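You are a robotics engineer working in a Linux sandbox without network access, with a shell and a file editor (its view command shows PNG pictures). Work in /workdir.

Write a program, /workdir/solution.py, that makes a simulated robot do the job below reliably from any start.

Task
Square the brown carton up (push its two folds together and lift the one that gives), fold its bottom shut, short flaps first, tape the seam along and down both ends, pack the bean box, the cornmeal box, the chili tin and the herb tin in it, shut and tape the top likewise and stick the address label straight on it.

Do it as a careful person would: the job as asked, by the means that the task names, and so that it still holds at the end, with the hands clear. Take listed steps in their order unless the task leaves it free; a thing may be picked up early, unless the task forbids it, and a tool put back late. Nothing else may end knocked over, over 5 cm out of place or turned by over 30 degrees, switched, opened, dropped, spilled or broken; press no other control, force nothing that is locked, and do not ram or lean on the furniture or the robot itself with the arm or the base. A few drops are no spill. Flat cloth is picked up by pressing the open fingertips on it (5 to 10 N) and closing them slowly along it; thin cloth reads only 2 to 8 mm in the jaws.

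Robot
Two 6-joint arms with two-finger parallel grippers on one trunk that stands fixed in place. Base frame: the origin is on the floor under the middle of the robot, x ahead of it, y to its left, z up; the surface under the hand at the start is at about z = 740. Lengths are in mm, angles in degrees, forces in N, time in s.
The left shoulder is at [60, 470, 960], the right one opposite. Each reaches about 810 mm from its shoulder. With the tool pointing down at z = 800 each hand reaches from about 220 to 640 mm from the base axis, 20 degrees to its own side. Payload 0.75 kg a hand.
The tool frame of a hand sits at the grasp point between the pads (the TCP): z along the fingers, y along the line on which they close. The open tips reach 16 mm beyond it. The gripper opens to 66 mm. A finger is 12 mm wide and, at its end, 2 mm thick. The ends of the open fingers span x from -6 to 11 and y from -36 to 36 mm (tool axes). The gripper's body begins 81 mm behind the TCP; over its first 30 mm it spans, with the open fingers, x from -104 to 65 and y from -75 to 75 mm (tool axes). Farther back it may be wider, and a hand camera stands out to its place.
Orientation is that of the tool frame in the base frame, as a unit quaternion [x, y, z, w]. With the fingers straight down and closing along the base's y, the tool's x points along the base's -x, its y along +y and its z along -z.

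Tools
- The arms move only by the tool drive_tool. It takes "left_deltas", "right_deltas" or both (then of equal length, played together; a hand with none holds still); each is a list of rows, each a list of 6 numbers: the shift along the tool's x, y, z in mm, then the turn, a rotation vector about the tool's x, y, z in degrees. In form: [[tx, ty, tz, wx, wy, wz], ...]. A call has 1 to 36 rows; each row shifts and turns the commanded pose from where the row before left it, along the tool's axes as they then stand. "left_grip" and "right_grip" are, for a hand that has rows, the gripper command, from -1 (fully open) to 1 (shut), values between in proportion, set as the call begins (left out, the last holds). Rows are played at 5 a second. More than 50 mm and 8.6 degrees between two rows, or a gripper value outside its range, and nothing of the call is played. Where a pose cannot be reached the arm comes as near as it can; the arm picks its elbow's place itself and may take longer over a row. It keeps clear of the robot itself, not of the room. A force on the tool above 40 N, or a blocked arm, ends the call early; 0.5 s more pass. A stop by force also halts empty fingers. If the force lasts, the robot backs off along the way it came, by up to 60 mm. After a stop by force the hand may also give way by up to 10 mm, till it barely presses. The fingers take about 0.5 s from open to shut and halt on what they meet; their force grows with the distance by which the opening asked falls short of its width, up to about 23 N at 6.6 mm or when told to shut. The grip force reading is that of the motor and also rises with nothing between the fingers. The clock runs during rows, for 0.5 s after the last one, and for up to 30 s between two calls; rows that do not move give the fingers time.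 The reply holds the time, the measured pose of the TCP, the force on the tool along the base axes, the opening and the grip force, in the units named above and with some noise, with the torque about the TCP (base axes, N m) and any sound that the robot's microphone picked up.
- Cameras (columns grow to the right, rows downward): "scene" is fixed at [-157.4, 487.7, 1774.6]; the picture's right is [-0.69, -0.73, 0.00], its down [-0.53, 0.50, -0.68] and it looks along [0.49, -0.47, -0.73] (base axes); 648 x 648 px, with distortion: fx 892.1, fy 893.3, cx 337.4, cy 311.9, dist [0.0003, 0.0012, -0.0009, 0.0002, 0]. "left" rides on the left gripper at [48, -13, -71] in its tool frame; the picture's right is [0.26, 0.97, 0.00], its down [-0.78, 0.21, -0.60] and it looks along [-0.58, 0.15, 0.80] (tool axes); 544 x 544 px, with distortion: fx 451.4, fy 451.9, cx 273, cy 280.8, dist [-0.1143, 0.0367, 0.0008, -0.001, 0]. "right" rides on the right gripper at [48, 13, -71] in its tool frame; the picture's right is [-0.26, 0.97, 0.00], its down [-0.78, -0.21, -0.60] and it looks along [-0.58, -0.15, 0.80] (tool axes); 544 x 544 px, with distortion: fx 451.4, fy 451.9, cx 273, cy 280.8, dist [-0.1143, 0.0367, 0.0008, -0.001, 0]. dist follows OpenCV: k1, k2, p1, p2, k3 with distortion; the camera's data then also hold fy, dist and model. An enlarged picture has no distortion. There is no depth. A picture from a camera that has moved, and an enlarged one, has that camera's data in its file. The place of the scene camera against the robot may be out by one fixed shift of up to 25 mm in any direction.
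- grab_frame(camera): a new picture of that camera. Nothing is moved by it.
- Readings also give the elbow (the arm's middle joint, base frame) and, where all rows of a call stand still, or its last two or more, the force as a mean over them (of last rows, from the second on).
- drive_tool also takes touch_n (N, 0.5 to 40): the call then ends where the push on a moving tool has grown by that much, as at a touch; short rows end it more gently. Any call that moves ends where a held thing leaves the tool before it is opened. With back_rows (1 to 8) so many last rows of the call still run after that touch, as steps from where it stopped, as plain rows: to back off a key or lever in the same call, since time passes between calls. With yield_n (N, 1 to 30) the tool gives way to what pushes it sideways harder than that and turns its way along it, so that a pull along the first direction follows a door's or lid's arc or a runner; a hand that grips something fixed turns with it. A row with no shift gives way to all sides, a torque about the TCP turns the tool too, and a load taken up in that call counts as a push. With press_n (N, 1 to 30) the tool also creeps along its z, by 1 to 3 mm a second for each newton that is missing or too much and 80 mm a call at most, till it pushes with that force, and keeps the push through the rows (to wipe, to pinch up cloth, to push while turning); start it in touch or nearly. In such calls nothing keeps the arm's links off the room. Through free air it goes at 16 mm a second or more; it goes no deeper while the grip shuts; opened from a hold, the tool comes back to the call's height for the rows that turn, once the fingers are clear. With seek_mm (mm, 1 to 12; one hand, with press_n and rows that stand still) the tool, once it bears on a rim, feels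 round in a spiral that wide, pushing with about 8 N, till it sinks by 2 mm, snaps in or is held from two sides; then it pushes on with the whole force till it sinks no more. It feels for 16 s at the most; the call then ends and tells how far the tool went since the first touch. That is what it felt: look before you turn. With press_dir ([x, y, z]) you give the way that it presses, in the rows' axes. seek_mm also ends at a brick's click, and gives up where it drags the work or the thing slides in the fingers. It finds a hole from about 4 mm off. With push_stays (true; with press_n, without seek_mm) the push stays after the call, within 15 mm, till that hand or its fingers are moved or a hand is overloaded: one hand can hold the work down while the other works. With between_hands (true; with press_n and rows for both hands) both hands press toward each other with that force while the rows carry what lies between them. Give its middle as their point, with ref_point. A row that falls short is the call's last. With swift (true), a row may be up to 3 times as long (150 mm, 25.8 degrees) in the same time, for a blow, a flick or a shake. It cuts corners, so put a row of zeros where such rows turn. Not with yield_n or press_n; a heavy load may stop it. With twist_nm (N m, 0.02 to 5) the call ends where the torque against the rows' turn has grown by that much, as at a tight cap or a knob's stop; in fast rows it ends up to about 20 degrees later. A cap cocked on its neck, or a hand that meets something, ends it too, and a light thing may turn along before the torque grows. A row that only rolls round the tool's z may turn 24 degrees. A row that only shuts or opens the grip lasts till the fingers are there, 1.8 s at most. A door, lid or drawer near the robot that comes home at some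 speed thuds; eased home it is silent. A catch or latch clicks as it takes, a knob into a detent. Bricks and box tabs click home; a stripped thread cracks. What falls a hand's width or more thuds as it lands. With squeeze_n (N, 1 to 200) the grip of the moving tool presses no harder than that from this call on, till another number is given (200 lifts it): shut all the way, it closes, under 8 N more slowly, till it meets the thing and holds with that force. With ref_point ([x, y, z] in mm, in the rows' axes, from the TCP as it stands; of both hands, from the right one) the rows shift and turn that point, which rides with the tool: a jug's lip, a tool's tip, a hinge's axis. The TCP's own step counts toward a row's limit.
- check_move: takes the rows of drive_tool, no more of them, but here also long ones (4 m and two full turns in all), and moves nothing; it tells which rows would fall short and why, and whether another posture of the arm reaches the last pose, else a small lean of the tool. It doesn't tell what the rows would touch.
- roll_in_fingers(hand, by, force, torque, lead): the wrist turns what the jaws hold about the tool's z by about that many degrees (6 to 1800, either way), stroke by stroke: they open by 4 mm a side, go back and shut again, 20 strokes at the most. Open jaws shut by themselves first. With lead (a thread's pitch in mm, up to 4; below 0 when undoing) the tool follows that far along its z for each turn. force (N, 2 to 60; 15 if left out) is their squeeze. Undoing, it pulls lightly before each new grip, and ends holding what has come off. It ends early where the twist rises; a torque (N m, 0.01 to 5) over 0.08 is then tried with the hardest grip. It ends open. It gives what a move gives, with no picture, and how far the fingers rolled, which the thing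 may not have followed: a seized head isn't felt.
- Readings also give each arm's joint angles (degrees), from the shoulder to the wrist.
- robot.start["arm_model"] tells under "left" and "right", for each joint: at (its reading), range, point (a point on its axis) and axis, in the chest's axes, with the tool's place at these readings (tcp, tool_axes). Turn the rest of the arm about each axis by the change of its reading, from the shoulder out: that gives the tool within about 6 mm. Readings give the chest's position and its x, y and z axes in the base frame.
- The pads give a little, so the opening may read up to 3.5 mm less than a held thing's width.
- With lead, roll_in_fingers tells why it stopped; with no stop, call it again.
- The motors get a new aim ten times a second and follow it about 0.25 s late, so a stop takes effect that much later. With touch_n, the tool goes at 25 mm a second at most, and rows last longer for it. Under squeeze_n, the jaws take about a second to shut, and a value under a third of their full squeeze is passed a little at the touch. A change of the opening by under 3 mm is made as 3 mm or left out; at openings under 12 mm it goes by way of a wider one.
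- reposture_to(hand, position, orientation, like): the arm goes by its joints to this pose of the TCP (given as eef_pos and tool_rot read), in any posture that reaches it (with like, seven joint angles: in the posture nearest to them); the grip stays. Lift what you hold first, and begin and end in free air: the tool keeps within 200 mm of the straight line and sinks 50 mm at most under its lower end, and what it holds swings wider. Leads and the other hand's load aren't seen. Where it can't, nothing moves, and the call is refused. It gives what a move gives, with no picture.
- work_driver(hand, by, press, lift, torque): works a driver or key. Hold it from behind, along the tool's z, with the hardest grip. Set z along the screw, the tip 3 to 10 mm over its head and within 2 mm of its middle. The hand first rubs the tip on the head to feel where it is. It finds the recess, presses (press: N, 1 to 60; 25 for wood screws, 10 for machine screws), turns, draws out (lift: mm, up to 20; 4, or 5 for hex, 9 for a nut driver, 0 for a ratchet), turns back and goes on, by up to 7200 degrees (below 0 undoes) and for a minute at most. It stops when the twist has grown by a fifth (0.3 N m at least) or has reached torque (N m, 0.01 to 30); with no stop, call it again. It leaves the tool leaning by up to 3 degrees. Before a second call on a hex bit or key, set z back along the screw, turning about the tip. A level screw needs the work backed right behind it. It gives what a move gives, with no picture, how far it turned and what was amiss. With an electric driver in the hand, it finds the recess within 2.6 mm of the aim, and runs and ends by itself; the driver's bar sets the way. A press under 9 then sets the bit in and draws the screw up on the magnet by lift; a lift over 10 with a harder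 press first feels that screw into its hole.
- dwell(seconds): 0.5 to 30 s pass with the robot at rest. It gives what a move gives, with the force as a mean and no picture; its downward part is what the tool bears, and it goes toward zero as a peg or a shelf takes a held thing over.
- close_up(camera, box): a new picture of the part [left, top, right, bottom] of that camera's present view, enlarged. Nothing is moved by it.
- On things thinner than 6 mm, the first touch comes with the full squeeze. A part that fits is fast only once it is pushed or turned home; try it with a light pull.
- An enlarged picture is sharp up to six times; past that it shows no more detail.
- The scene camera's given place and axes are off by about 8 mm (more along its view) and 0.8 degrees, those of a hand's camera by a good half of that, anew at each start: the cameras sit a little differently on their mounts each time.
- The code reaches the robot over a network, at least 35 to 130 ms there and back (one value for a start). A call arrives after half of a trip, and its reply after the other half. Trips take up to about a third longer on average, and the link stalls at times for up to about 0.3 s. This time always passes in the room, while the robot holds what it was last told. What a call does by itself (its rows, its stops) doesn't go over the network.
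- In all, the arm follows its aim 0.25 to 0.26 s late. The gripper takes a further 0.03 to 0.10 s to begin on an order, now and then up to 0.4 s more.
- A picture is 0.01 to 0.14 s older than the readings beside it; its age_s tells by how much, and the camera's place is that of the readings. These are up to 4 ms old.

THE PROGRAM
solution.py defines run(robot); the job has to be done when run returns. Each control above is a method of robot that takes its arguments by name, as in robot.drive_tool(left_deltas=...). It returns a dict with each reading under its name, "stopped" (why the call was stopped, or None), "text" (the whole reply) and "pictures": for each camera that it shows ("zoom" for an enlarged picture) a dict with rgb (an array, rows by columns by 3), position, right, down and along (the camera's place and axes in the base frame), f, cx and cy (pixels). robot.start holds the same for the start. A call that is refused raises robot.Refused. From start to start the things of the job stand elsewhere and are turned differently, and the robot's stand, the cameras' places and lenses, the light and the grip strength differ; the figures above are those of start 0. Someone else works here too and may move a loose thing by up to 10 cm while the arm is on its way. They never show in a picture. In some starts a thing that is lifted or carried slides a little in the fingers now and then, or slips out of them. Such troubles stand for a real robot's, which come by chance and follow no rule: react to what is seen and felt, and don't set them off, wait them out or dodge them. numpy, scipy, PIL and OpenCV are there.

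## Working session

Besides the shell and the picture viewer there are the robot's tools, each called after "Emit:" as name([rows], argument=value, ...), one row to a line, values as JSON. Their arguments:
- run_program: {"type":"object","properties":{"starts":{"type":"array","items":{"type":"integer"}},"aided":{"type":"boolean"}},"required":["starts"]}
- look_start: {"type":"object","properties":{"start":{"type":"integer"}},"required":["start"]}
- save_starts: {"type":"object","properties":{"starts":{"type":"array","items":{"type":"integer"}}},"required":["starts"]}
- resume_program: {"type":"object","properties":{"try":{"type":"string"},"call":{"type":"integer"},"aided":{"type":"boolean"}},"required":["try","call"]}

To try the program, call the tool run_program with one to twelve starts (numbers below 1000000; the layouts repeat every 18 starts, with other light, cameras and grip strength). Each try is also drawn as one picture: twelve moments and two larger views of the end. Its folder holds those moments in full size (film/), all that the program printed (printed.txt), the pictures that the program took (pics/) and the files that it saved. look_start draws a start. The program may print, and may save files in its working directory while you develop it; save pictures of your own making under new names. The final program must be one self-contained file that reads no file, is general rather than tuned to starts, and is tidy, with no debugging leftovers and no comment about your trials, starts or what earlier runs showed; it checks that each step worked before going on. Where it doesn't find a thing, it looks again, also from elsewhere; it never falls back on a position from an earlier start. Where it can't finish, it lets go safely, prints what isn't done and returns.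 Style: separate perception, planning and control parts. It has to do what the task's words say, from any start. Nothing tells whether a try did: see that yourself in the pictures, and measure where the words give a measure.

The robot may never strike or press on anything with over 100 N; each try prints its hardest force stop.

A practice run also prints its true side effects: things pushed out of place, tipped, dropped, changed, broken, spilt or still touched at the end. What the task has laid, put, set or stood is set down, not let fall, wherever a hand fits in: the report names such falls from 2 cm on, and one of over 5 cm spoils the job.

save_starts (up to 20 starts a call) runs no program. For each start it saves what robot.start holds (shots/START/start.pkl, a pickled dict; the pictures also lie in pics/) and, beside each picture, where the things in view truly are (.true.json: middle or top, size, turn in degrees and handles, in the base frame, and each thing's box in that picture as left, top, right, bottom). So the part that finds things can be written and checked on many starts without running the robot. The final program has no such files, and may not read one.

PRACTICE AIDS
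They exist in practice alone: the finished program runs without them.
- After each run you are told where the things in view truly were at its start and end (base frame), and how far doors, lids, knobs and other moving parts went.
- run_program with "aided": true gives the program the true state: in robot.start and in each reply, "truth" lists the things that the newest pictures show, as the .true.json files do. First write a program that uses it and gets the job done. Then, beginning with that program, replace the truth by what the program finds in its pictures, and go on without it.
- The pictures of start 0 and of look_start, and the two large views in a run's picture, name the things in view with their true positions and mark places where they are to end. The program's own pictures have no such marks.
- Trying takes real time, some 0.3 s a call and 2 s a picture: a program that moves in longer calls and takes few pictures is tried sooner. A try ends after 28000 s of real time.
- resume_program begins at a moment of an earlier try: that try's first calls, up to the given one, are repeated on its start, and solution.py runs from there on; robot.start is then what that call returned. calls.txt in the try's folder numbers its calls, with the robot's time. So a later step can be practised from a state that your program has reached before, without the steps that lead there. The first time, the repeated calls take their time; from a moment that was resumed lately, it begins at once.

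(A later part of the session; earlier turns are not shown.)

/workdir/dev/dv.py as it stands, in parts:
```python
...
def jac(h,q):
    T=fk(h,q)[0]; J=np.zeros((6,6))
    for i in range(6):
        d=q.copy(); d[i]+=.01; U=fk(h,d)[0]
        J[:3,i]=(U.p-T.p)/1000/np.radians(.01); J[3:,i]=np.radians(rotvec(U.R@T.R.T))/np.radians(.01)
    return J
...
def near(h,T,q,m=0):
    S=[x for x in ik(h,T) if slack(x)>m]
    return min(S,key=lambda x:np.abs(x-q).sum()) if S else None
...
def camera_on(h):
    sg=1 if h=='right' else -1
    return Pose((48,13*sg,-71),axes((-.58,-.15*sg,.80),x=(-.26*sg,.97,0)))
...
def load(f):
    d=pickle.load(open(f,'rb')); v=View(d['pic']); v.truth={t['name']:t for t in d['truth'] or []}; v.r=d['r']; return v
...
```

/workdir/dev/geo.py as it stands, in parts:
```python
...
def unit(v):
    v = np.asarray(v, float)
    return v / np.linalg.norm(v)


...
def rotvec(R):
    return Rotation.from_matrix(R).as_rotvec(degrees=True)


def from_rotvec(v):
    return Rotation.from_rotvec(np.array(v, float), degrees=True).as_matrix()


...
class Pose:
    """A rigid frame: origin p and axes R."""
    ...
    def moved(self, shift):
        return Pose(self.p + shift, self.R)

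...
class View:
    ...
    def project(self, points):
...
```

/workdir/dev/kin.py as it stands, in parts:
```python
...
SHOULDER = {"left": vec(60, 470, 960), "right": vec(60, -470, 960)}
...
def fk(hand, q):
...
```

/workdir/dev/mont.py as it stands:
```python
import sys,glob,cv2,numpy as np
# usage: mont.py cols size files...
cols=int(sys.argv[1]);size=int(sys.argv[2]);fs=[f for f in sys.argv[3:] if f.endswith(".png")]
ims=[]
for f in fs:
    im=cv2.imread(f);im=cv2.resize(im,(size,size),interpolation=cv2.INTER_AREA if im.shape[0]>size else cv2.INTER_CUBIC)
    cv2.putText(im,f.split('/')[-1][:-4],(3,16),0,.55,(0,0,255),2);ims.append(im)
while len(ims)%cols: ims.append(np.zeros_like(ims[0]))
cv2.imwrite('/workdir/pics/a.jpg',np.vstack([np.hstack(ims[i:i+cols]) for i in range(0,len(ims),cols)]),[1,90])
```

View /workdir/pics/a.jpg

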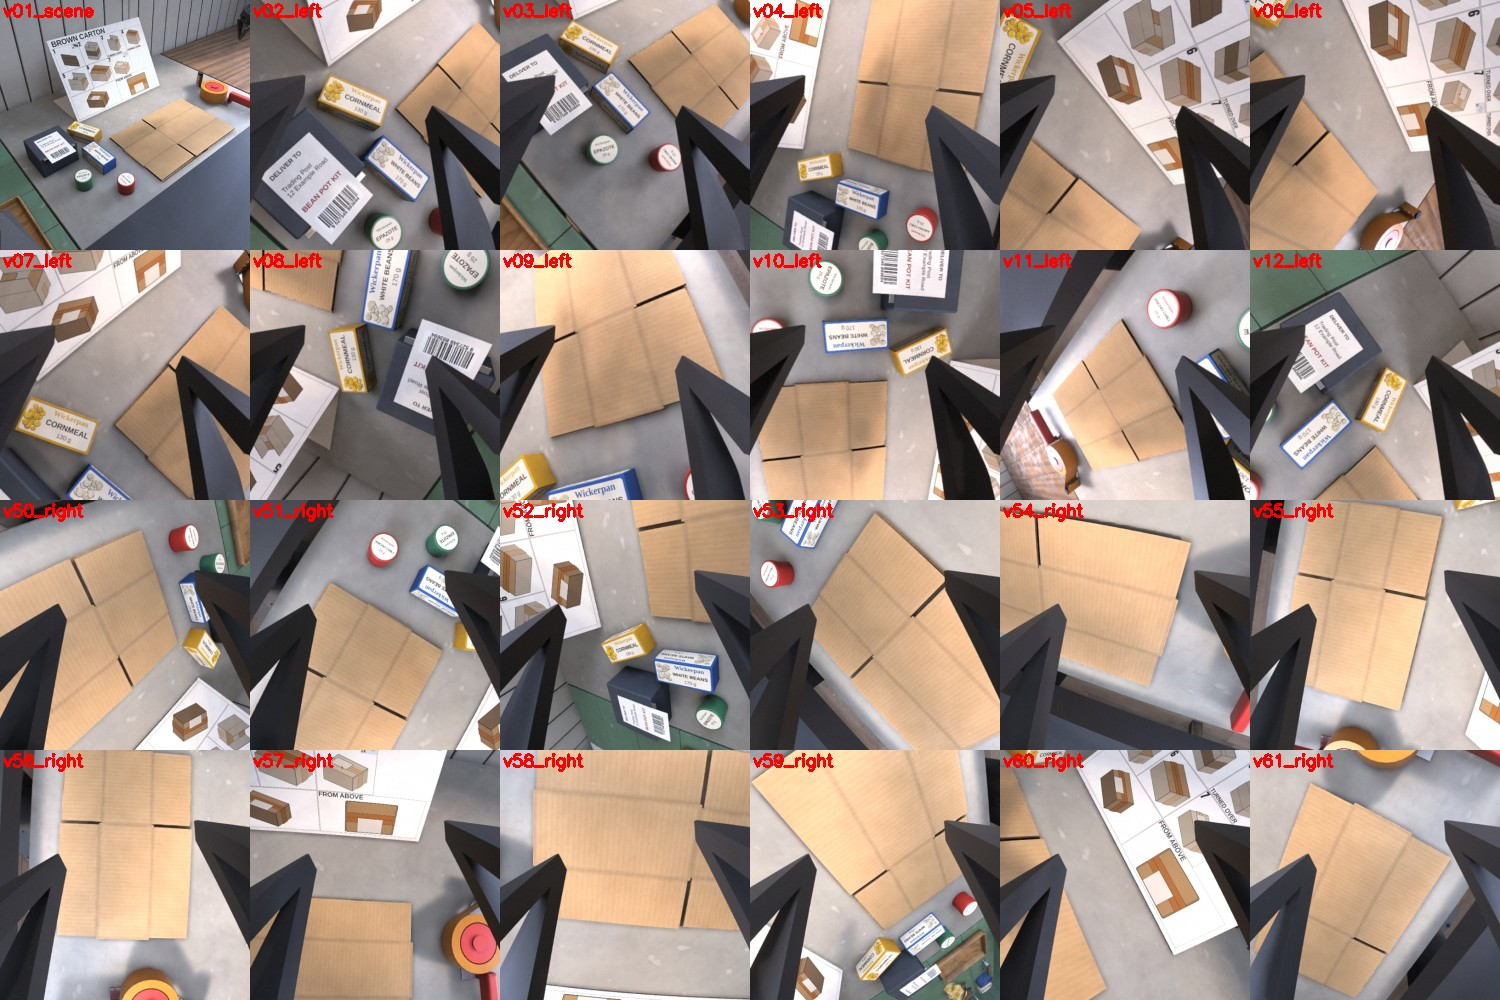

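```bash
cd /workdir; cat > dev/cal0.py <<'E'
from dv import *
import glob
from scipy.optimize import least_squares
def corners(t):
    s=np.array(t['size'])/2
    return np.array([[a,b,c] for a in(-1,1) for b in(-1,1) for c in(-1,1)])*s@rot(Z,t['yaw']).T+t['centre']
def fit(v,names=('bean box','cornmeal box','chili tin','herb tin','address label','brown carton','label feeder')):
    T=[t for n,t in v.truth.items() if n in names and 'box' in t]
    P0=v.pose
    def res(x):
        v.pose=Pose(P0.p+x[:3],from_rotvec(x[3:])@P0.R); r=[]
        for t in T:
            u=v.project(corners(t)); b=np.array(t['box']); ok=(b>1)&(b<v.size-2)
            r+=list((np.r_[u.min(0),u.max(0)]-b)[ok])
        return np.r_[r,x*1e-3]
    s=least_squares(res,np.zeros(6),loss='soft_l1'); r=res(s.x)[:-6]; v.pose=P0
    return s.x,r,[t['name'] for t in T]
if __name__=='__main__':
  for f in sorted(glob.glob('runs/066_start11/v*.pkl'))[:14]:
    v=load(f); x,r,n=fit(v); print(f[-13:],x,len(r),r.std().round(1))
    if f.endswith('v03_left.pkl'): print(n,r)
E
./py dev/cal0.py; ./py -c "
import pickle;d=pickle.load(open('runs/066_start11/v03_left.pkl','rb'));print({k:v for k,v in d['pic'].items() if k!='rgb'});print(d['r'].keys());print(d['truth'][:3])"
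```

```text
v01_scene.pkl [0. 0. 0. 0. 0. 0.] 0 nan
/v02_left.pkl [0. 0. 0. 0. 0. 0.] 0 nan
/v03_left.pkl [0. 0. 0. 0. 0. 0.] 0 nan
[] []
/v04_left.pkl [0. 0. 0. 0. 0. 0.] 0 nan
/v05_left.pkl [0. 0. 0. 0. 0. 0.] 0 nan
/v06_left.pkl [0. 0. 0. 0. 0. 0.] 0 nan
/v07_left.pkl [0. 0. 0. 0. 0. 0.] 0 nan
/v08_left.pkl [0. 0. 0. 0. 0. 0.] 0 nan
/v09_left.pkl [0. 0. 0. 0. 0. 0.] 0 nan
/v10_left.pkl [0. 0. 0. 0. 0. 0.] 0 nan
/v11_left.pkl [0. 0. 0. 0. 0. 0.] 0 nan
/v12_left.pkl [0. 0. 0. 0. 0. 0.] 0 nan
/v13_left.pkl [0. 0. 0. 0. 0. 0.] 0 nan
/v14_left.pkl [0. 0. 0. 0. 0. 0.] 0 nan
{'position': array([ 381.7,  257.5, 1097.4]), 'right': array([-0.6529, -0.7064,  0.2733]), 'down': array([-0.7572,  0.5995, -0.2594]), 'along': array([ 0.0194, -0.3764, -0.9263]), 'f': 451.4, 'cx': 273.0, 'cy': 280.8, 'fy': 451.9, 'dist': array([-0.1143,  0.0367,  0.0008, -0.001 ,  0.    ]), 'model': 'radial', 'age_s': 0.028}
dict_keys(['stopped', 'text', 'time', 'left_eef_pos', 'left_tool_rot', 'left_ft_force', 'left_moment', 'left_opening', 'left_grip_force', 'left_joint angles', 'left_elbow', 'right_eef_pos', 'right_tool_rot', 'right_ft_force', 'right_moment', 'right_opening', 'right_grip_force', 'right_joint angles', 'right_elbow', "left joints allow a turn about the tool's z of", 'chest position', 'chest axes', 'truth'])
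[{'name': 'brown carton', 'centre': [372.0, -107.0, 742.0], 'size': [220.0, 101.0, 4.0], 'yaw': -90.0, 'tilt': 0, 'foot_top_z': [740.0, 743.0]}, {'name': 'bean box', 'centre': [430.0, 91.0, 760.0], 'size': [105.0, 50.0, 40.0], 'yaw': -176.0, 'tilt': 0, 'foot_top_z': [740.0, 780.0]}, {'name': 'brown carton inside', 'top': [327.0, -107.0, 818.0], 'size': [208.0, 138.0], 'yaw': -90.0}]
numpy/_core/_methods.py:222: RuntimeWarning: Degrees of freedom <= 0 for slice
  ret = _var(a, axis=axis, dtype=dtype, out=out, ddof=ddof,
numpy/_core/_methods.py:180: RuntimeWarning: invalid value encountered in divide
  arrmean = um.true_divide(arrmean, div, out=arrmean,
numpy/_core/_methods.py:214: RuntimeWarning: invalid value encountered in scalar divide
  ret = ret.dtype.type(ret / rcount)
```

```bash
cd /workdir; cat > dev/sfm.py <<'E'
from dv import *
import glob,time,itertools
import scipy.sparse as sp
from scipy.sparse.linalg import spsolve
def features(v,hand=True):
    g=cv2.cvtColor(v.rgb,cv2.COLOR_RGB2GRAY); m=np.full(g.shape,255,np.uint8)
    if hand:
        cv2.fillPoly(m,[np.array([[0,260],[240,215],[235,300],[150,544],[0,544]]),np.array([[544,150],[365,190],[365,260],[450,544],[544,544]])],0) if False else None
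    k,d=cv2.SIFT_create(1200,contrastThreshold=.02,enable_precise_upscale=True).detectAndCompute(g,m)
    u=np.array([p.pt for p in k]); d=np.sqrt(d/d.sum(1,keepdims=True)).astype(np.float32)
    return u,cv2.undistortPoints(u.reshape(-1,1,2),v.K,v.dist).reshape(-1,2),d
def match(a,b):
    S=a[2]@b[2].T; j=S.argmax(1); i=np.arange(len(j)); best=S[i,j].copy(); mutual=S.argmax(0)[j]==i; S[i,j]=0
    ok=mutual&((1-best)<.6*(1-S.max(1)))
    return i[ok],j[ok]
def triangulate(P,N):
    A=np.zeros((3,3)); b=np.zeros(3)
    for p,n in zip(P,N):
        d=unit(p.R@np.r_[n,1]); M=np.eye(3)-np.outer(d,d); A+=M; b+=M@p.p
    return np.linalg.solve(A+1e-9*np.eye(3),b)
def build(V):
    F=[features(v) for v in V]; parent={}
    def find(x):
        while parent.setdefault(x,x)!=x: x=parent[x]
        return x
    members={}
    pairs=[]
    for a,b in itertools.combinations(range(len(V)),2):
        i,j=match(F[a],F[b])
        ok=np.linalg.norm(F[a][0][i]-F[b][0][j],axis=1)>4; i,j=i[ok],j[ok]
        if len(i)<15: continue
        E,m=cv2.findEssentialMat(F[a][1][i],F[b][1][j],np.eye(3),cv2.USAC_MAGSAC,.999,.003)
        if m is None or m.sum()<15: continue
        m=m[:,0]>0; pairs.append((m.sum(),a,b,i[m],j[m]))
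    for n,a,b,i,j in sorted(pairs,key=lambda p:-p[0]):
        for x,y in zip(i,j):
            r,s=find((a,x)),find((b,y))
            if r==s: continue
            A=members.setdefault(r,{r[0]:r[1]}); B=members.setdefault(s,{s[0]:s[1]})
            if set(A)&set(B): continue
            parent[s]=r; A.update(B); del members[s]
    return F,[m for m in members.values() if len(m)>=3]
def ba(P,P0,Xs,ci,pi,N,sig,it=10,scale=1.0):
    n=len(P)
    for k in range(it):
        R=np.array([p.R for p in P])[ci]; t=np.array([p.p for p in P])[ci]; d=Xs[pi]-t
        q=np.einsum('nji,nj->ni',R,d); z=np.maximum(q[:,2],20); r=(q[:,:2]/z[:,None]-N)*450; e=np.linalg.norm(r,axis=1)
        w=1/(1+(e/scale)**2)
        D=np.zeros((len(z),2,3)); D[:,0,0]=D[:,1,1]=450/z; D[:,:,2]=-q[:,:2]*450/z[:,None]**2
        JX=D@R.transpose(0,2,1); JC=np.concatenate([-JX,np.cross(JX,d[:,None,:])*np.pi/180],2)
        rows=np.arange(2*len(z)).reshape(-1,2,1)
        J=sp.csr_matrix(((np.concatenate([JC,JX],2)*np.sqrt(w)[:,None,None]).ravel(),(np.broadcast_to(rows,(len(z),2,9)).ravel(),np.broadcast_to(np.c_[ci[:,None]*6+np.arange(6),n*6+pi[:,None]*3+np.arange(3)][:,None,:],(len(z),2,9)).ravel())),shape=(2*len(z),6*n+3*len(Xs)))
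        pw=np.r_[np.tile(1/np.array(sig)**2,n),np.full(3*len(Xs),1e-5)]
        pr=np.r_[np.concatenate([np.r_[a.p-b.p,rotvec(a.R@b.R.T)] for a,b in zip(P,P0)]),np.zeros(3*len(Xs))]
        H=(J.T@J+sp.diags(pw)).tocsr(); gr=J.T@(r*np.sqrt(w)[:,None]).ravel()+pw*pr
        A=H[:6*n,:6*n].toarray(); B=H[:6*n,6*n:]; Cb=H[6*n:,6*n:].tobsr((3,3)); Ci=sp.bsr_matrix((np.linalg.inv(Cb.data),Cb.indices,Cb.indptr))
        S=A-(B@Ci@B.T).toarray(); dc=-np.linalg.solve(S,gr[:6*n]-B@(Ci@gr[6*n:])); dx=-Ci@(gr[6*n:]+B.T@dc)
        P=[Pose(p.p+x[:3],from_rotvec(x[3:])@p.R) for p,x in zip(P,dc.reshape(-1,6))]; Xs=Xs+dx.reshape(-1,3)
    return P,Xs,e,A
def solve(run):
    files=sorted(glob.glob(f'runs/{run}/v*_left.pkl')+glob.glob(f'runs/{run}/v*_right.pkl')); V=[load(f) for f in files]
    t=time.time(); F,T=build(V); print('tracks',len(T),time.time()-t)
    P0=[v.pose for v in V]; P=P0
    for scale in(30,15,8,4,2,1,1):
        Xs=np.array([triangulate([P[c] for c in m],[F[c][1][i] for c,i in m.items()]) for m in T]) if scale in(30,8) else Xs
        ci=np.array([c for m in T for c in m]); pi=np.array([k for k,m in enumerate(T) for c in m]); N=np.array([F[c][1][i] for m in T for c,i in m.items()])
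        P,Xs,e,A=ba(P,P0,Xs,ci,pi,N,[10,10,10,3,3,3],4,scale); print(scale,np.median(e).round(2),(e<1.5).mean().round(2))
    cnt=np.bincount(ci[e<1.5],minlength=len(V)); print(cnt)
    good=np.bincount(pi[e<1.5],minlength=len(T))>=4
    pickle.dump((files,P,cnt,Xs[good]),open(f'runs/{run}/sfm.pkl','wb'))
if __name__=='__main__': solve(sys.argv[1])
E
time ./py dev/sfm.py 066_start11
```

```text
tracks 2935 88.86719417572021
30 1.14 0.6
15 0.59 0.78
8 0.46 0.8
4 0.39 0.84
2 0.36 0.85
1 0.33 0.85
1 0.33 0.85
[623 420 366 349 265 425 569 164 480  72 534 362 472 493 417 306  24 160  91 218 566 465  98 454 624 472 575 493 271 447 350 284 509 503 382 386 437 368 315 450  67 306 297 444 506  53 178 155 219 152 374 117   0  48
  20 128  19 125 199   0 220  21 152 232 166  26  75   0 161 460 201 330 275  33 212  14  93 153 255 203 109 231  26  99   0 169  86 183 250 286]
real	1m34.785s
user	2m50.148s
sys	0m1.653s
```

```bash
cd /workdir; cat > dev/cal1.py <<'E'
from dv import *
from scipy.optimize import least_squares
import matplotlib; matplotlib.use('Agg'); import matplotlib.pyplot as plt
def data(run,lo=80):
    files,P,cnt,Xs=pickle.load(open(f'runs/{run}/sfm.pkl','rb')); D=[]
    for f,p,c in zip(files,P,cnt):
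        if c<lo: continue
        v=load(f); h='left' if 'left' in f else 'right'; r=v.r
        T=Pose(r[h+'_eef_pos'],Rotation.from_quat(r[h+'_tool_rot']).as_matrix()); q=np.delete(np.array(r[h+'_joint angles'],float),2)
        D.append(dict(h=h,q=q,T=T,cam=v.pose,P=p,n=c))
    return D,Xs
def gravity(h,q,com=(-10,0,-115)):
    T,el,w=fk(h,q); J=jac(h,q); F=vec(0,0,-.75*9.81); c=T@vec(*com)
    t=J.T@np.r_[F,np.cross((c-T.p)/1000,F)]
    ax=J[3:,1]
    fore=(el+w)/2+(w-el)*.2; up=SHOULDER[h]+(el-SHOULDER[h])*.68
    t[2]+=ax@np.cross((fore-el)/1000,vec(0,0,-7.2)); t[1]+=ax@(np.cross((fore-SHOULDER[h])/1000,vec(0,0,-7.2))+np.cross((up-SHOULDER[h])/1000,vec(0,0,-7.8)))
    return t
if __name__=='__main__':
  D,Xs=data(sys.argv[1]); np.set_printoptions(precision=2)
  for d in D: d['g']=gravity(d['h'],d['q'])
  def pred(x,d,terms):
    k=HANDS.index(d['h']); y=x[7+k*24:7+k*24+24]; dq=y[:6]+terms[0]*y[12:18]*np.tanh(d['g']/.02)+terms[1]*y[18:24]*d['g']
    C=fk(d['h'],d['q']+dq)[0]@fk(d['h'],d['q'])[0].inv()@d['cam']@Pose(y[6:9],from_rotvec(y[9:12]))
    c=vec(400,0,900); R=from_rotvec(x[3:6]); Pm=Pose(c+x[:3]+(1+x[6]/100)*R@(d['P'].p-c),R@d['P'].R)
    return C,Pm
  for terms in((0,0),(1,0),(0,1),(1,1)):
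    def res(x):
        r=[]
        for d in D:
            C,Pm=pred(x,d,terms); r.append(np.r_[Pm.p-C.p,rotvec(Pm.R@C.R.T)*5])
        return np.r_[np.ravel(r),x*.05]
    s=least_squares(res,np.zeros(55),loss='soft_l1',max_nfev=12); r=res(s.x)[:-55].reshape(-1,6)
    print(terms,'rms',np.sqrt((r**2).mean(0))/[1,1,1,5,5,5],'gauge',s.x[:7])
    for k in(0,1): y=s.x[7+k*24:31+k*24]; print('  off',y[:6],'mount',y[6:12],'\n  lash',y[12:18],'flex',y[18:])
  fig,ax=plt.subplots(4,6,figsize=(18,11))
  for d in D:
    k=HANDS.index(d['h']); y=s.x[7+k*24:31+k*24]; C,Pm=pred(s.x,d,terms)
    Tt=Pm@Pose(y[6:9],from_rotvec(y[9:12])).inv()@d['cam'].inv()@fk(d['h'],d['q'])[0]
    dq=near(d['h'],Tt,d['q'],-30)
    if dq is None: continue
    for j in range(6): ax[2*k,j].plot(d['g'][j],dq[j]-d['q'][j],'b.'); ax[2*k+1,j].plot(d['q'][j],dq[j]-d['q'][j],'r.')
  plt.tight_layout(); plt.savefig('pics/a.png',dpi=80)
E
time ./py dev/cal1.py 066_start11
```

```text
Traceback (most recent call last):
  File "/workdir/dev/cal1.py", line 3, in <module>
    import matplotlib; matplotlib.use('Agg'); import matplotlib.pyplot as plt
    ^^^^^^^^^^^^^^^^^
ModuleNotFoundError: No module named 'matplotlib'

real	0m0.778s
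user	0m0.568s
sys	0m0.114s
```

View /workdir/pics/a.png

```text
The path /workdir/pics/a.png does not exist. Please provide a valid path.
```

```bash
cd /workdir; cat > dev/plot.py <<'E'
import numpy as np,cv2
def grid(panels,cols,w=260,h=220,out='/workdir/pics/a.png'):
    'panels: list of (title,x,y)'
    rows=-(-len(panels)//cols); im=np.full((rows*h,cols*w,3),255,np.uint8)
    for k,(t,x,y) in enumerate(panels):
        x,y=np.array(x,float),np.array(y,float); ox,oy=k%cols*w,k//cols*h
        cv2.rectangle(im,(ox,oy),(ox+w-1,oy+h-1),(150,150,150))
        if not len(x): continue
        a,b,c,d=x.min(),x.max(),y.min(),y.max(); fx=lambda v:int(ox+10+(v-a)/(b-a+1e-9)*(w-20)); fy=lambda v:int(oy+h-10-(v-c)/(d-c+1e-9)*(h-45))
        if a<0<b: cv2.line(im,(fx(0),oy+30),(fx(0),oy+h),(220,220,220))
        if c<0<d: cv2.line(im,(ox,fy(0)),(ox+w,fy(0)),(220,220,220))
        for u,v in zip(x,y): cv2.circle(im,(fx(u),fy(v)),2,(200,0,0),-1)
        cv2.putText(im,t,(ox+3,oy+12),0,.4,(0,0,0)); cv2.putText(im,f'x {a:.2f}..{b:.2f} y {c:.2f}..{d:.2f}',(ox+3,oy+25),0,.4,(0,0,160))
    cv2.imwrite(out,im)
E
./py - <<'E'
s=open('dev/cal1.py').read()
s=s.replace("import matplotlib; matplotlib.use('Agg'); import matplotlib.pyplot as plt","import plot")
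s=s.replace("  fig,ax=plt.subplots(4,6,figsize=(18,11))","  pan=[(f'{h} {w} j{j}',[],[]) for h in HANDS for w in('g','q') for j in range(6)]")
s=s.replace("ax[2*k,j].plot(d['g'][j],dq[j]-d['q'][j],'b.'); ax[2*k+1,j].plot(d['q'][j],dq[j]-d['q'][j],'r.')","\n        for m,u in enumerate((d['g'][j],d['q'][j])): pan[12*k+6*m+j][1].append(u); pan[12*k+6*m+j][2].append(dq[j]-d['q'][j])")
s=s.replace("plt.tight_layout(); plt.savefig('pics/a.png',dpi=80)","plot.grid(pan,6)")
open('dev/cal1.py','w').write(s)
E
time ./py dev/cal1.py 066_start11
```

```text
(0, 0) rms [0.44 0.51 0.7  0.08 0.12 0.06] gauge [-0.69  2.76  7.46 -0.25 -0.5   0.81  0.67]
  off [-0.43 -0.63  0.25  1.09 -0.04 -2.83] mount [ 1.24  0.23 -9.54 -0.29  1.75 -1.82] 
  lash [-0. -0. -0.  0.  0.  0.] flex [ 0. -0. -0. -0.  0. -0.]
  off [ 0.6  -0.02 -0.62 -1.8   0.6  -0.48] mount [-1.63  0.15 -1.21 -0.4   0.65 -1.27] 
  lash [0. 0. 0. 0. 0. 0.] flex [0. 0. 0. 0. 0. 0.]
(1, 0) rms [0.55 0.61 0.73 0.07 0.11 0.06] gauge [-0.55  3.15  7.63 -0.18 -0.51  0.79  0.79]
  off [-0.46 -0.25  0.1   1.04 -0.05 -1.27] mount [  2.68   0.43 -10.96  -0.28   0.8   -0.52] 
  lash [ 0.   -0.25  0.1   0.02 -0.01  0.  ] flex [ 0. -0. -0.  0. -0.  0.]
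  off [ 0.6  -0.03 -0.32 -1.76  0.59 -1.34] mount [-0.9  -0.02 -1.22 -0.36  0.12 -0.56] 
  lash [-0.   -0.03 -0.32  0.05  0.02 -0.03] flex [0. 0. 0. 0. 0. 0.]
(0, 1) rms [1.85 1.58 1.22 0.17 0.48 0.11] gauge [-0.23  0.14  0.81 -0.51 -0.39  0.7   0.16]
  off [-0.3  -0.28 -0.01  1.28 -0.14 -0.9 ] mount [ 1.73 -0.46 -0.88 -0.23  0.62 -0.3 ] 
  lash [ 0. -0. -0. -0. -0.  0.] flex [ 0.   -0.04  0.07  0.1   0.12 -0.03]
  off [ 0.46  0.17 -0.36 -1.49  0.59 -1.24] mount [-0.75  0.22  0.62 -0.46 -0.06 -0.77] 
  lash [-0.  0. -0.  0.  0. -0.] flex [ 0.    0.01  0.05  0.66  0.35 -0.12]
(1, 1) rms [1.87 1.64 1.32 0.13 0.28 0.1 ] gauge [-0.25  0.1   0.68 -0.5  -0.29  0.66  0.14]
  off [-0.26 -0.16  0.    1.31 -0.14 -0.83] mount [ 1.58 -0.45 -0.76 -0.24  0.59 -0.25] 
  lash [ 0.   -0.16  0.    0.03  0.   -0.05] flex [-0.   -0.04  0.07  0.02  0.11 -0.01]
  off [ 0.45  0.14 -0.14 -1.7   0.54 -1.23] mount [-0.74  0.23  0.53 -0.34  0.01 -0.72] 
  lash [ 0.    0.14 -0.14  0.08  0.02 -0.05] flex [ 0.    0.   -0.01  0.12  0.07 -0.01]
real	0m42.117s
user	0m44.974s
sys	0m0.133s
```

View /workdir/pics/a.png

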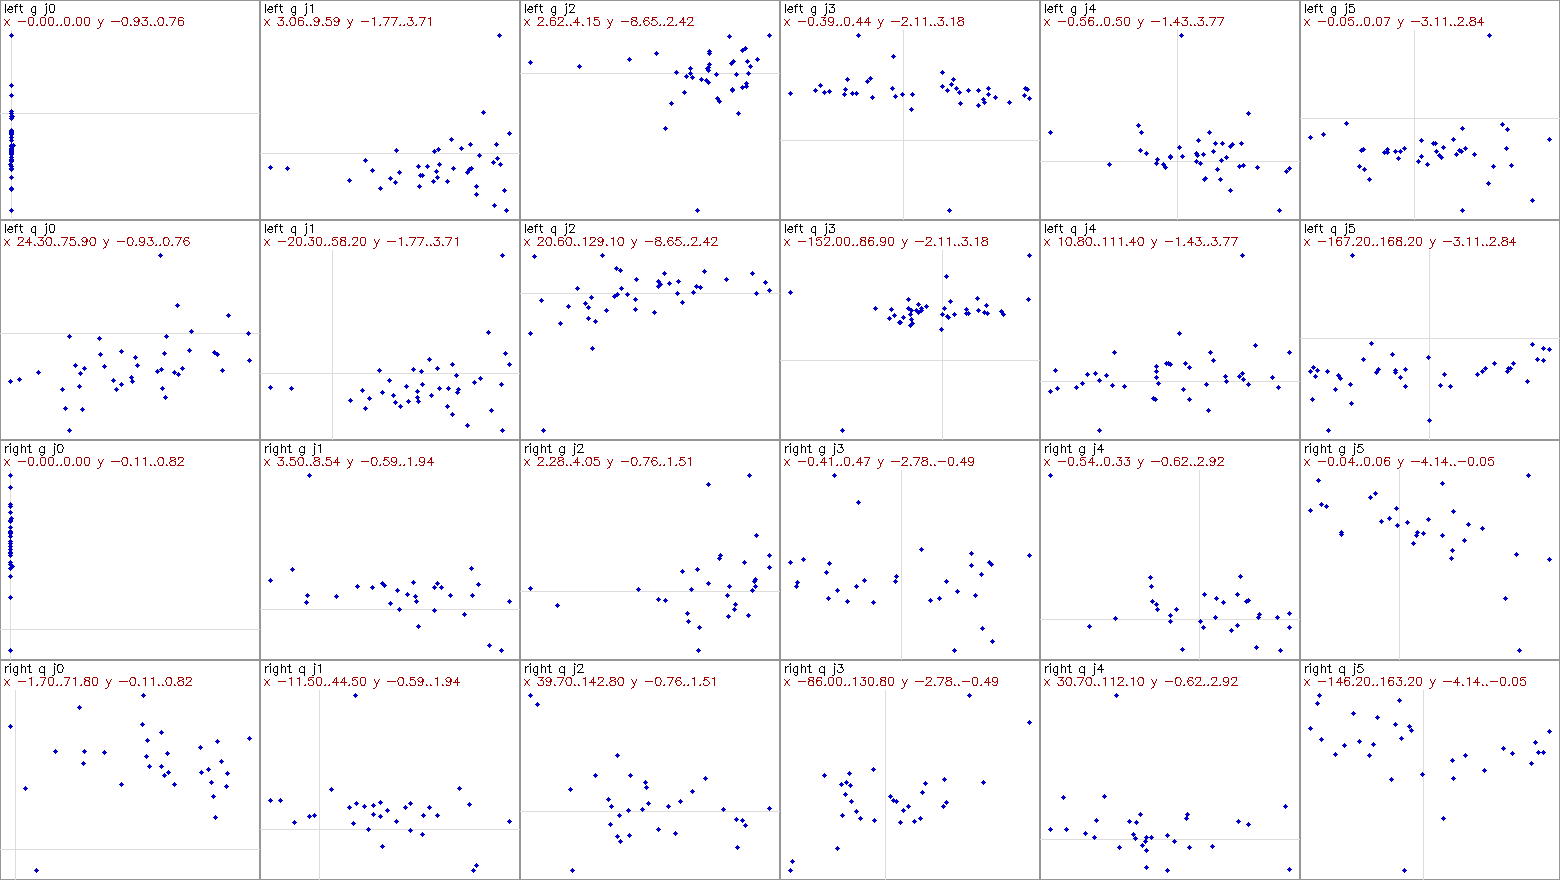

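```bash
cd /workdir; cat > dev/cal2.py <<'E'
from cal1 import *
D,Xs=data(sys.argv[1],120); np.set_printoptions(precision=2)
for d in D: d['g']=gravity(d['h'],d['q']); d['m']=fk(d['h'],d['q'])[0].inv()@d['cam']
def gauge(x): c=vec(400,0,900); R=from_rotvec(x[3:6]); return lambda p:c+x[:3]+(1+x[6]/100)*(p-c)@R.T,R
def res(x,terms):
    r=[]; G,R=gauge(x)
    for d in D:
        k=HANDS.index(d['h']); y=x[7+k*24:31+k*24]; dq=y[:6]+terms[0]*y[12:18]*np.tanh(d['g']/.02)+terms[1]*y[18:24]*d['g']
        C=fk(d['h'],d['q']+dq)[0]@d['m']@Pose(y[6:9],from_rotvec(y[9:12]))
        r.append(np.r_[G(d['P'].p)-C.p,rotvec(R@d['P'].R@C.R.T)*5])
    return np.r_[np.ravel(r)/.5,x/np.r_[[50]*3,[5]*3,5,np.tile([1,1,1,2,2,2,5,5,5,.5,.5,.5]+[.3]*6+[1]*6,2)]]
for terms in((0,0),(0,1),(1,1)):
    x=np.zeros(55)
    for it in range(6):
        r=res(x,terms)
        if it<3: J=np.array([(res(x+e*1e-3,terms)-r)/1e-3 for e in np.eye(55)]).T
        w=np.ones(len(r)); w[:-55]=1/(1+(r[:-55]/2)**2) if it>1 else 1
        H=J.T@(J*w[:,None]); x-=np.linalg.solve(H,J.T@(w*r))
    r=res(x,terms)[:-55].reshape(-1,6)*.5; sd=np.sqrt(np.diag(np.linalg.inv(H)))
    print(terms,'rms',np.sqrt((r**2).mean(0))/[1,1,1,5,5,5],'gauge',x[:7],sd[:7])
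    for k in(0,1):
        y=x[7+k*24:31+k*24]; s=sd[7+k*24:31+k*24]; print('  off',y[:6],'mount',y[6:12],'\n   sd',s[:12])
        if terms[1]: print('  lash',y[12:18],'flex',y[18:],s[18:])
    P=gauge(x)[0](Xs)
    for n,c,z in(('label',(502,193),815),('bean',(430,91),780),('corn',(554,62),780),('chili',(297,93),780),('herb',(383,175),780)):
        m=(np.linalg.norm(P[:,:2]-c,axis=1)<(45 if n=='label' else 22))&(abs(P[:,2]-z)<12); print('   ',n,m.sum(),(np.median(P[m,2])-z).round(1),end='')
    print(); pickle.dump(x,open(f'runs/{sys.argv[1]}/cal{terms[0]}{terms[1]}.pkl','wb'))
E
time ./py dev/cal2.py 066_start11
```

```text
(0, 0) rms [0.39 0.5  0.72 0.07 0.12 0.07] gauge [-0.68  2.88  7.3  -0.24 -0.5   0.8   0.65] [0.26 0.21 0.26 0.02 0.03 0.02 0.06]
  off [-0.44 -0.64  0.27  1.09 -0.04 -0.37] mount [ 3.58  0.32 -9.35 -0.29  0.27  0.17] 
   sd [0.03 0.04 0.05 0.03 0.02 0.48 0.47 0.1  0.24 0.02 0.29 0.39]
  off [ 0.62 -0.01 -0.62 -1.81  0.6  -1.71] mount [-0.4   0.06 -1.04 -0.41 -0.11 -0.24] 
   sd [0.02 0.05 0.06 0.03 0.03 0.48 0.44 0.12 0.31 0.02 0.29 0.39]
    label 222 4.4    bean 179 3.0    corn 129 4.0    chili 47 2.4    herb 85 3.1
(0, 1) rms [0.37 0.5  0.7  0.07 0.12 0.06] gauge [-0.85  2.71  7.07 -0.24 -0.48  0.78  0.64] [0.28 0.24 0.28 0.02 0.03 0.02 0.06]
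  off [-0.42 -0.56  0.19  1.1  -0.04 -0.37] mount [ 3.58  0.3  -9.33 -0.28  0.27  0.17] 
   sd [0.03 0.08 0.16 0.03 0.03 0.48 0.47 0.1  0.24 0.02 0.29 0.39]
  lash [0. 0. 0. 0. 0. 0.] flex [ 0.   -0.01  0.02  0.09  0.03  0.28] [1.   0.01 0.04 0.08 0.09 0.52]
  off [ 0.62 -0.14 -0.35 -1.8   0.59 -1.7 ] mount [-0.39  0.02 -0.96 -0.38 -0.11 -0.23] 
   sd [0.03 0.1  0.21 0.03 0.03 0.48 0.44 0.12 0.31 0.03 0.29 0.39]
  lash [0. 0. 0. 0. 0. 0.] flex [ 0.    0.01 -0.06  0.2   0.14 -0.41] [1.   0.01 0.06 0.09 0.14 0.66]
    label 220 4.2    bean 179 2.8    corn 129 3.7    chili 47 2.2    herb 85 2.9
(1, 1) rms [0.36 0.51 0.73 0.07 0.12 0.06] gauge [-0.88  2.68  7.12 -0.24 -0.48  0.78  0.64] [0.28 0.24 0.28 0.02 0.03 0.02 0.06]
  off [-0.41 -0.52  0.17  1.11 -0.04 -0.37] mount [ 3.58  0.31 -9.32 -0.29  0.28  0.17] 
   sd [0.03 0.3  0.32 0.03 0.03 0.48 0.47 0.1  0.24 0.02 0.29 0.39]
  lash [ 0.   -0.05  0.02  0.02 -0.02  0.01] flex [ 0.   -0.01  0.02 -0.01  0.1   0.11] [1.   0.01 0.04 0.15 0.13 0.87]
  off [ 0.63 -0.15 -0.31 -1.81  0.59 -1.68] mount [-0.4   0.04 -0.97 -0.38 -0.11 -0.24] 
   sd [0.03 0.3  0.34 0.03 0.03 0.48 0.44 0.12 0.31 0.03 0.29 0.39]
  lash [-0.   -0.01 -0.03  0.03  0.09 -0.02] flex [-0.    0.02 -0.06  0.08 -0.3  -0.08] [1.   0.01 0.06 0.19 0.22 0.94]
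    label 220 4.2    bean 179 2.8    corn 129 3.7    chili 47 2.2    herb 85 2.9
real	0m5.292s
user	0m6.204s
sys	0m0.092s
```

```bash
cd /workdir; cat > dev/cal3.py <<'E'
from cal1 import *
D,Xs=data(sys.argv[1],120); np.set_printoptions(precision=2)
for d in D: d['g']=gravity(d['h'],d['q']); d['m']=fk(d['h'],d['q'])[0].inv()@d['cam']
M=np.array([np.r_[(camera_on(d['h']).inv()@d['m']).p,rotvec((camera_on(d['h']).inv()@d['m']).R)] for d in D])
for h in HANDS:
    k=[d['h']==h for d in D]; print('read mount scatter',M[k].mean(0),M[k].std(0))
def gauge(x): c=vec(400,0,900); R=from_rotvec(x[3:6]); return lambda p:c+x[:3]+(1+x[6]/100)*(p-c)@R.T,R
K=40
def res(x,t):
    r=[]; G,R=gauge(x)
    for d in D:
        h=d['h']; k=HANDS.index(h); y=x[7+k*K:7+k*K+K]; q=d['q']; a=np.radians(q)
        dq=y[:6]+t[0]*y[12:18]*d['g']+t[2]*(y[24:30]*np.sin(a)+y[30:36]*np.cos(a))
        C=fk(h,q+dq)[0]@d['m']@Pose(y[6:9],from_rotvec(y[9:12]))
        if t[1]: B=from_rotvec(y[21:24]*[1,1,0]); C=Pose(SHOULDER[h]+y[18:21]+B@(C.p-SHOULDER[h]),B@C.R)
        if t[3]:
            T,el,w=fk(h,q); C=C.moved(unit(el-SHOULDER[h])*y[36]+unit(w-el)*y[37])
        r.append(np.r_[G(d['P'].p)-C.p,rotvec(R@d['P'].R@C.R.T)*5])
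    return np.r_[np.ravel(r)/.5,x/np.r_[[50]*3,[5]*3,5,np.tile([1,1,1,2,2,2,8,8,8,.5,.5,.5]+[1]*6+[3]*3+[.5]*3+[.3]*12+[2]*4,2)]]
n=7+2*K
for terms in((0,0,0,0),(0,1,0,0),(0,0,1,0),(0,0,0,1),(1,1,1,1)):
    x=np.zeros(n)
    for it in range(6):
        r=res(x,terms)
        if it<2: J=np.array([(res(x+e*1e-3,terms)-r)/1e-3 for e in np.eye(n)]).T
        w=np.ones(len(r)); w[:-n]=1/(1+(r[:-n]/2)**2) if it>1 else 1
        H=J.T@(J*w[:,None]); x-=np.linalg.solve(H,J.T@(w*r))
    r=res(x,terms)[:-n].reshape(-1,6)*.5
    print(terms,'mad',np.median(abs(r),0)*1.48/[1,1,1,5,5,5],'gauge',x[:7])
    for k in(0,1):
        y=x[7+k*K:7+k*K+K]; print('  off',y[:6],'mount',y[6:12],*([y[12:18]] if terms[0] else []),*([y[18:24]] if terms[1] else []),*([y[24:30],y[30:36]] if terms[2] else []),*([y[36:38]] if terms[3] else []))
    P=gauge(x)[0](Xs)
    for nm,c,z in(('label',(502,193),815),('bean',(430,91),780),('corn',(554,62),780),('chili',(297,93),780),('herb',(383,175),780)):
        m=(np.linalg.norm(P[:,:2]-c,axis=1)<(45 if nm=='label' else 22))&(abs(P[:,2]-z)<12); print('   ',nm,(np.median(P[m,2])-z).round(1),end='')
    print()
E
time ./py dev/cal3.py 066_start11
```

```text
read mount scatter [ 0.4  -0.04 -0.24  0.18  0.24  0.09] [0.41 0.37 0.44 0.08 0.09 0.08]
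read mount scatter [-0.33  0.38 -0.75  0.15 -0.2  -0.13] [0.49 0.48 0.38 0.07 0.08 0.1 ]
(0, 0, 0, 0) mad [0.28 0.32 0.32 0.06 0.06 0.03] gauge [-0.69  2.88  7.31 -0.24 -0.5   0.8   0.65]
  off [-0.44 -0.64  0.27  1.09 -0.04 -0.35] mount [ 3.59  0.32 -9.37 -0.29  0.26  0.18]
  off [ 0.62 -0.01 -0.62 -1.81  0.6  -1.71] mount [-0.4   0.06 -1.05 -0.41 -0.11 -0.24]
    label 4.4    bean 3.0    corn 4.0    chili 2.4    herb 3.1
(0, 1, 0, 0) mad [0.35 0.31 0.28 0.05 0.05 0.03] gauge [-1.04  1.72  8.13 -0.29 -0.55  0.63  0.59]
  off [-0.3  -0.61  0.25  1.06 -0.06 -0.38] mount [ 3.57  0.3  -8.95 -0.29  0.27  0.19] [ 0.46 -0.27  0.7  -0.07 -0.    0.  ]
  off [ 0.51 -0.34 -0.48 -1.73  0.64 -1.68] mount [-0.36  0.26 -2.02 -0.4  -0.11 -0.23] [-0.45  0.26 -0.73 -0.24 -0.03  0.  ]
    label 5.2    bean 3.9    corn 4.9    chili 3.1    herb 3.8
(0, 0, 1, 0) mad [0.26 0.32 0.27 0.05 0.06 0.03] gauge [-0.77  2.92  7.01 -0.23 -0.48  0.79  0.61]
  off [-0.39 -0.59  0.22  1.09 -0.01 -0.35] mount [ 3.6   0.33 -9.28 -0.28  0.26  0.19] [-0.03 -0.06  0.07 -0.04 -0.05  0.  ] [-0.04 -0.01  0.05  0.01 -0.02 -0.01]
  off [ 0.7  -0.05 -0.65 -1.86  0.53 -1.71] mount [-0.36  0.06 -1.14 -0.37 -0.11 -0.23] [-0.09  0.11  0.05 -0.06 -0.01 -0.04] [-0.    0.04 -0.05  0.09  0.07  0.  ]
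    label 4.2    bean 2.8    corn 3.7    chili 2.2    herb 2.9
(0, 0, 0, 1) mad [0.32 0.31 0.32 0.05 0.06 0.03] gauge [-0.48  2.81  7.14 -0.22 -0.5   0.79  0.67]
  off [-0.44 -0.63  0.28  1.08 -0.04 -0.37] mount [ 3.58  0.28 -9.26 -0.29  0.26  0.19] [0.14 0.11]
  off [ 0.6  -0.08 -0.58 -1.8   0.61 -1.73] mount [-0.38  0.04 -1.19 -0.41 -0.12 -0.24] [-0.52  0.63]
    label 4.3    bean 2.9    corn 3.8    chili 2.2    herb 3.0
(1, 1, 1, 1) mad [0.26 0.29 0.2  0.05 0.04 0.04] gauge [-1.08  1.83  7.21 -0.25 -0.5   0.63  0.56]
  off [-0.26 -0.32  0.13  1.06 -0.05 -0.38] mount [ 3.58  0.3  -8.94 -0.27  0.27  0.19] [-0.   -0.02  0.01 -0.03  0.01  0.14] [ 0.51 -0.18  0.6  -0.08 -0.    0.  ] [-0.04  0.05  0.1  -0.07 -0.04 -0.01] [-0.01 -0.05  0.06  0.01  0.   -0.01] [-0.09  0.02]
  off [ 0.6  -0.49 -0.59 -1.8   0.5  -1.66] mount [-0.31  0.18 -1.72 -0.39 -0.09 -0.22] [-0.    0.04  0.05 -0.09 -0.03  0.05] [-0.5   0.18 -0.63 -0.18 -0.    0.  ] [-0.06 -0.01 -0.07 -0.07  0.11  0.  ] [-0.06 -0.06 -0.09  0.09  0.08  0.01] [-0.7  0.5]
    label 4.3    bean 3.0    corn 3.9    chili 2.4    herb 3.1
real	0m10.382s
user	0m11.645s
sys	0m0.066s
```

```bash
cd /workdir
./py dev/mont.py 6 324 $(for i in $(seq 0 17); do echo shots/$i/pics/000_scene.png; done)
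```

```text
(no output)
```

View /workdir/pics/a.jpg

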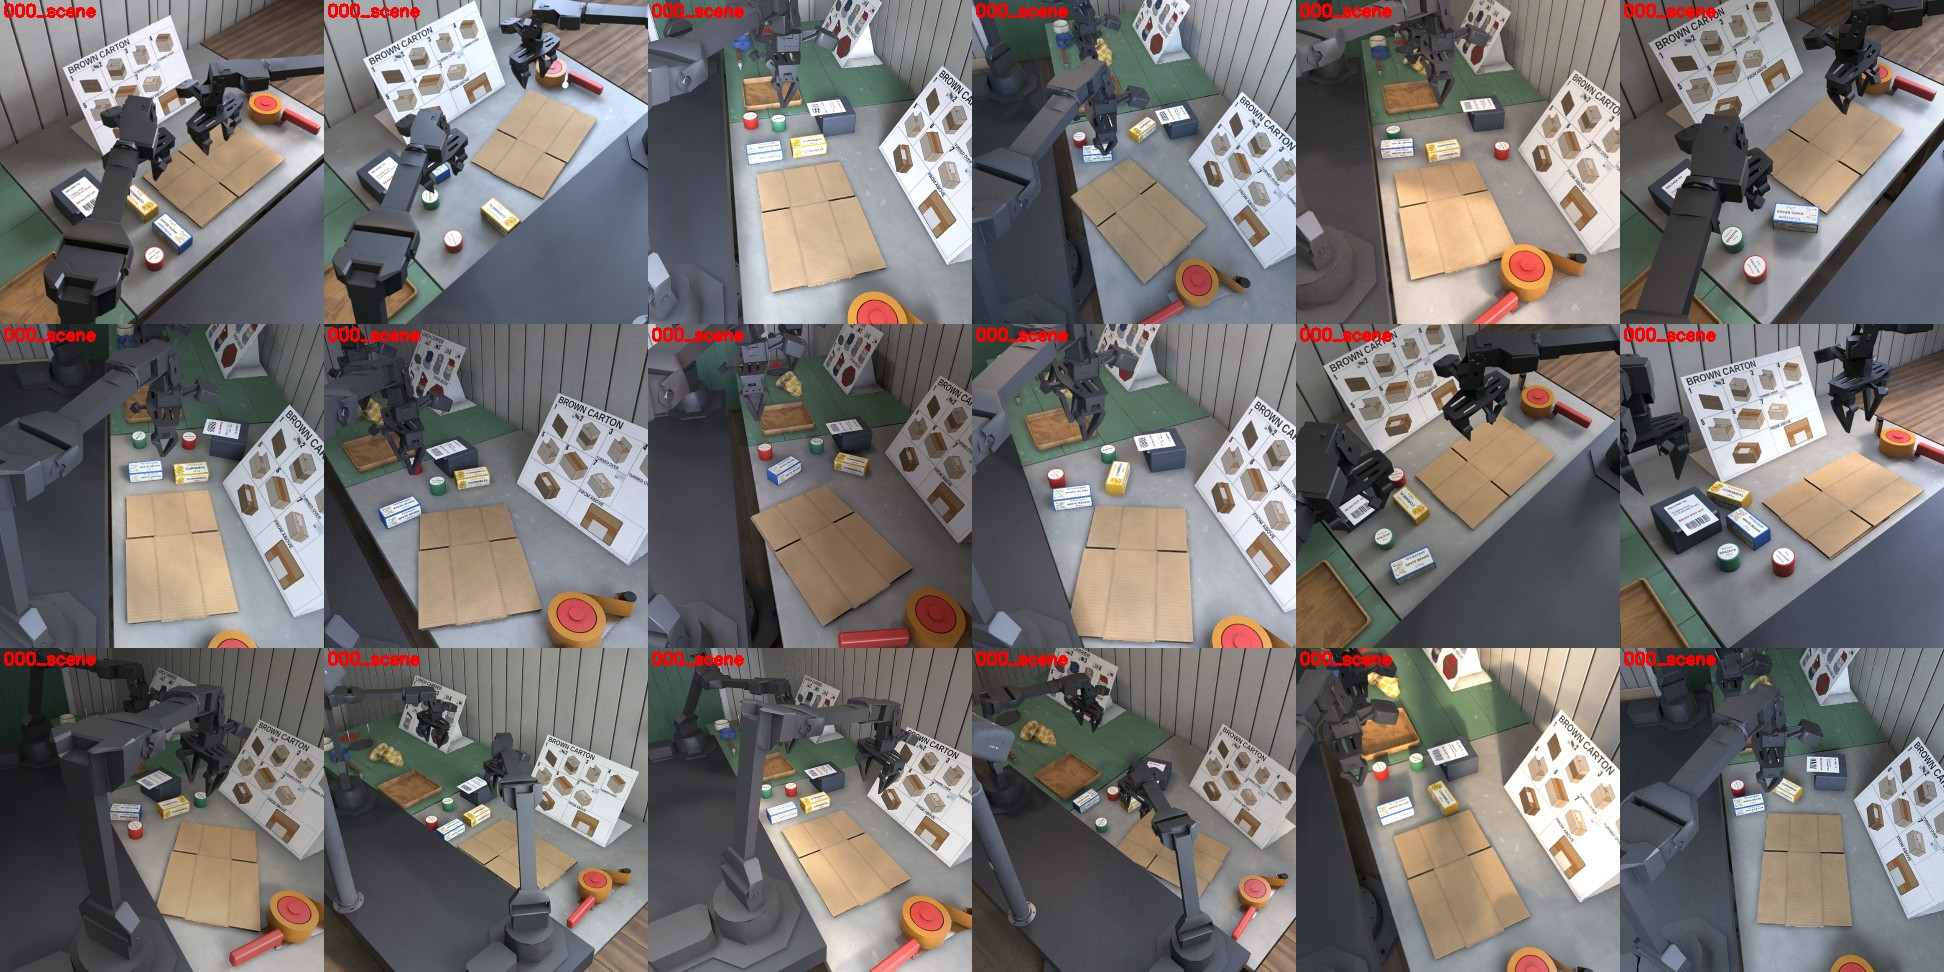

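```bash
cd /workdir; cat > dev/sag.py <<'E'
from cal1 import *
L=[]
with open(f'runs/{sys.argv[1]}/loads.pkl','rb') as f:
    while True:
        try: L.append(pickle.load(f))
        except EOFError: break
pan=[]; np.set_printoptions(precision=3)
for h in HANDS:
    S=[l for l in L if l[0]==h]; qc=np.array([l[1] for l in S]); qm=np.array([near(h,l[6],l[2],-9) for l in S]); G=np.array([gravity(h,q) for q in qm]); sg=np.sign(np.diff(qc,axis=0,prepend=qc[:1]))
    E=qm-qc
    for j in range(6):
        A=np.c_[np.ones(len(E)),G[:,j],sg[:,j]][1:]; x=np.linalg.lstsq(A,E[1:,j],rcond=None)[0]; r=E[1:,j]-A@x
        print(h,j,x,r.std().round(3)); pan.append((f'{h}{j}',G[1:,j] if j else qm[1:,0],E[1:,j]))
plot.grid(pan,6)
E
./py dev/sag.py 066_start11
```

```text
left 0 [ 1.426e-01  2.245e+09 -2.630e-01] 0.186
left 1 [-1.376  0.303 -0.596] 0.439
left 2 [-1.986  0.314 -0.073] 0.997
left 3 [-0.443 -0.081 -0.284] 0.745
left 4 [ 0.252  0.877 -0.078] 0.541
left 5 [ 0.118 -2.225 -0.292] 0.769
right 0 [-1.634e-01 -4.462e+08 -2.430e-01] 0.209
right 1 [-0.188  0.077 -0.613] 0.199
right 2 [-0.637  0.177 -0.43 ] 0.298
right 3 [ 0.279 -0.818 -0.227] 0.398
right 4 [ 0.02  -0.206 -0.151] 0.298
right 5 [-0.245 -0.306 -0.492] 0.389
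```

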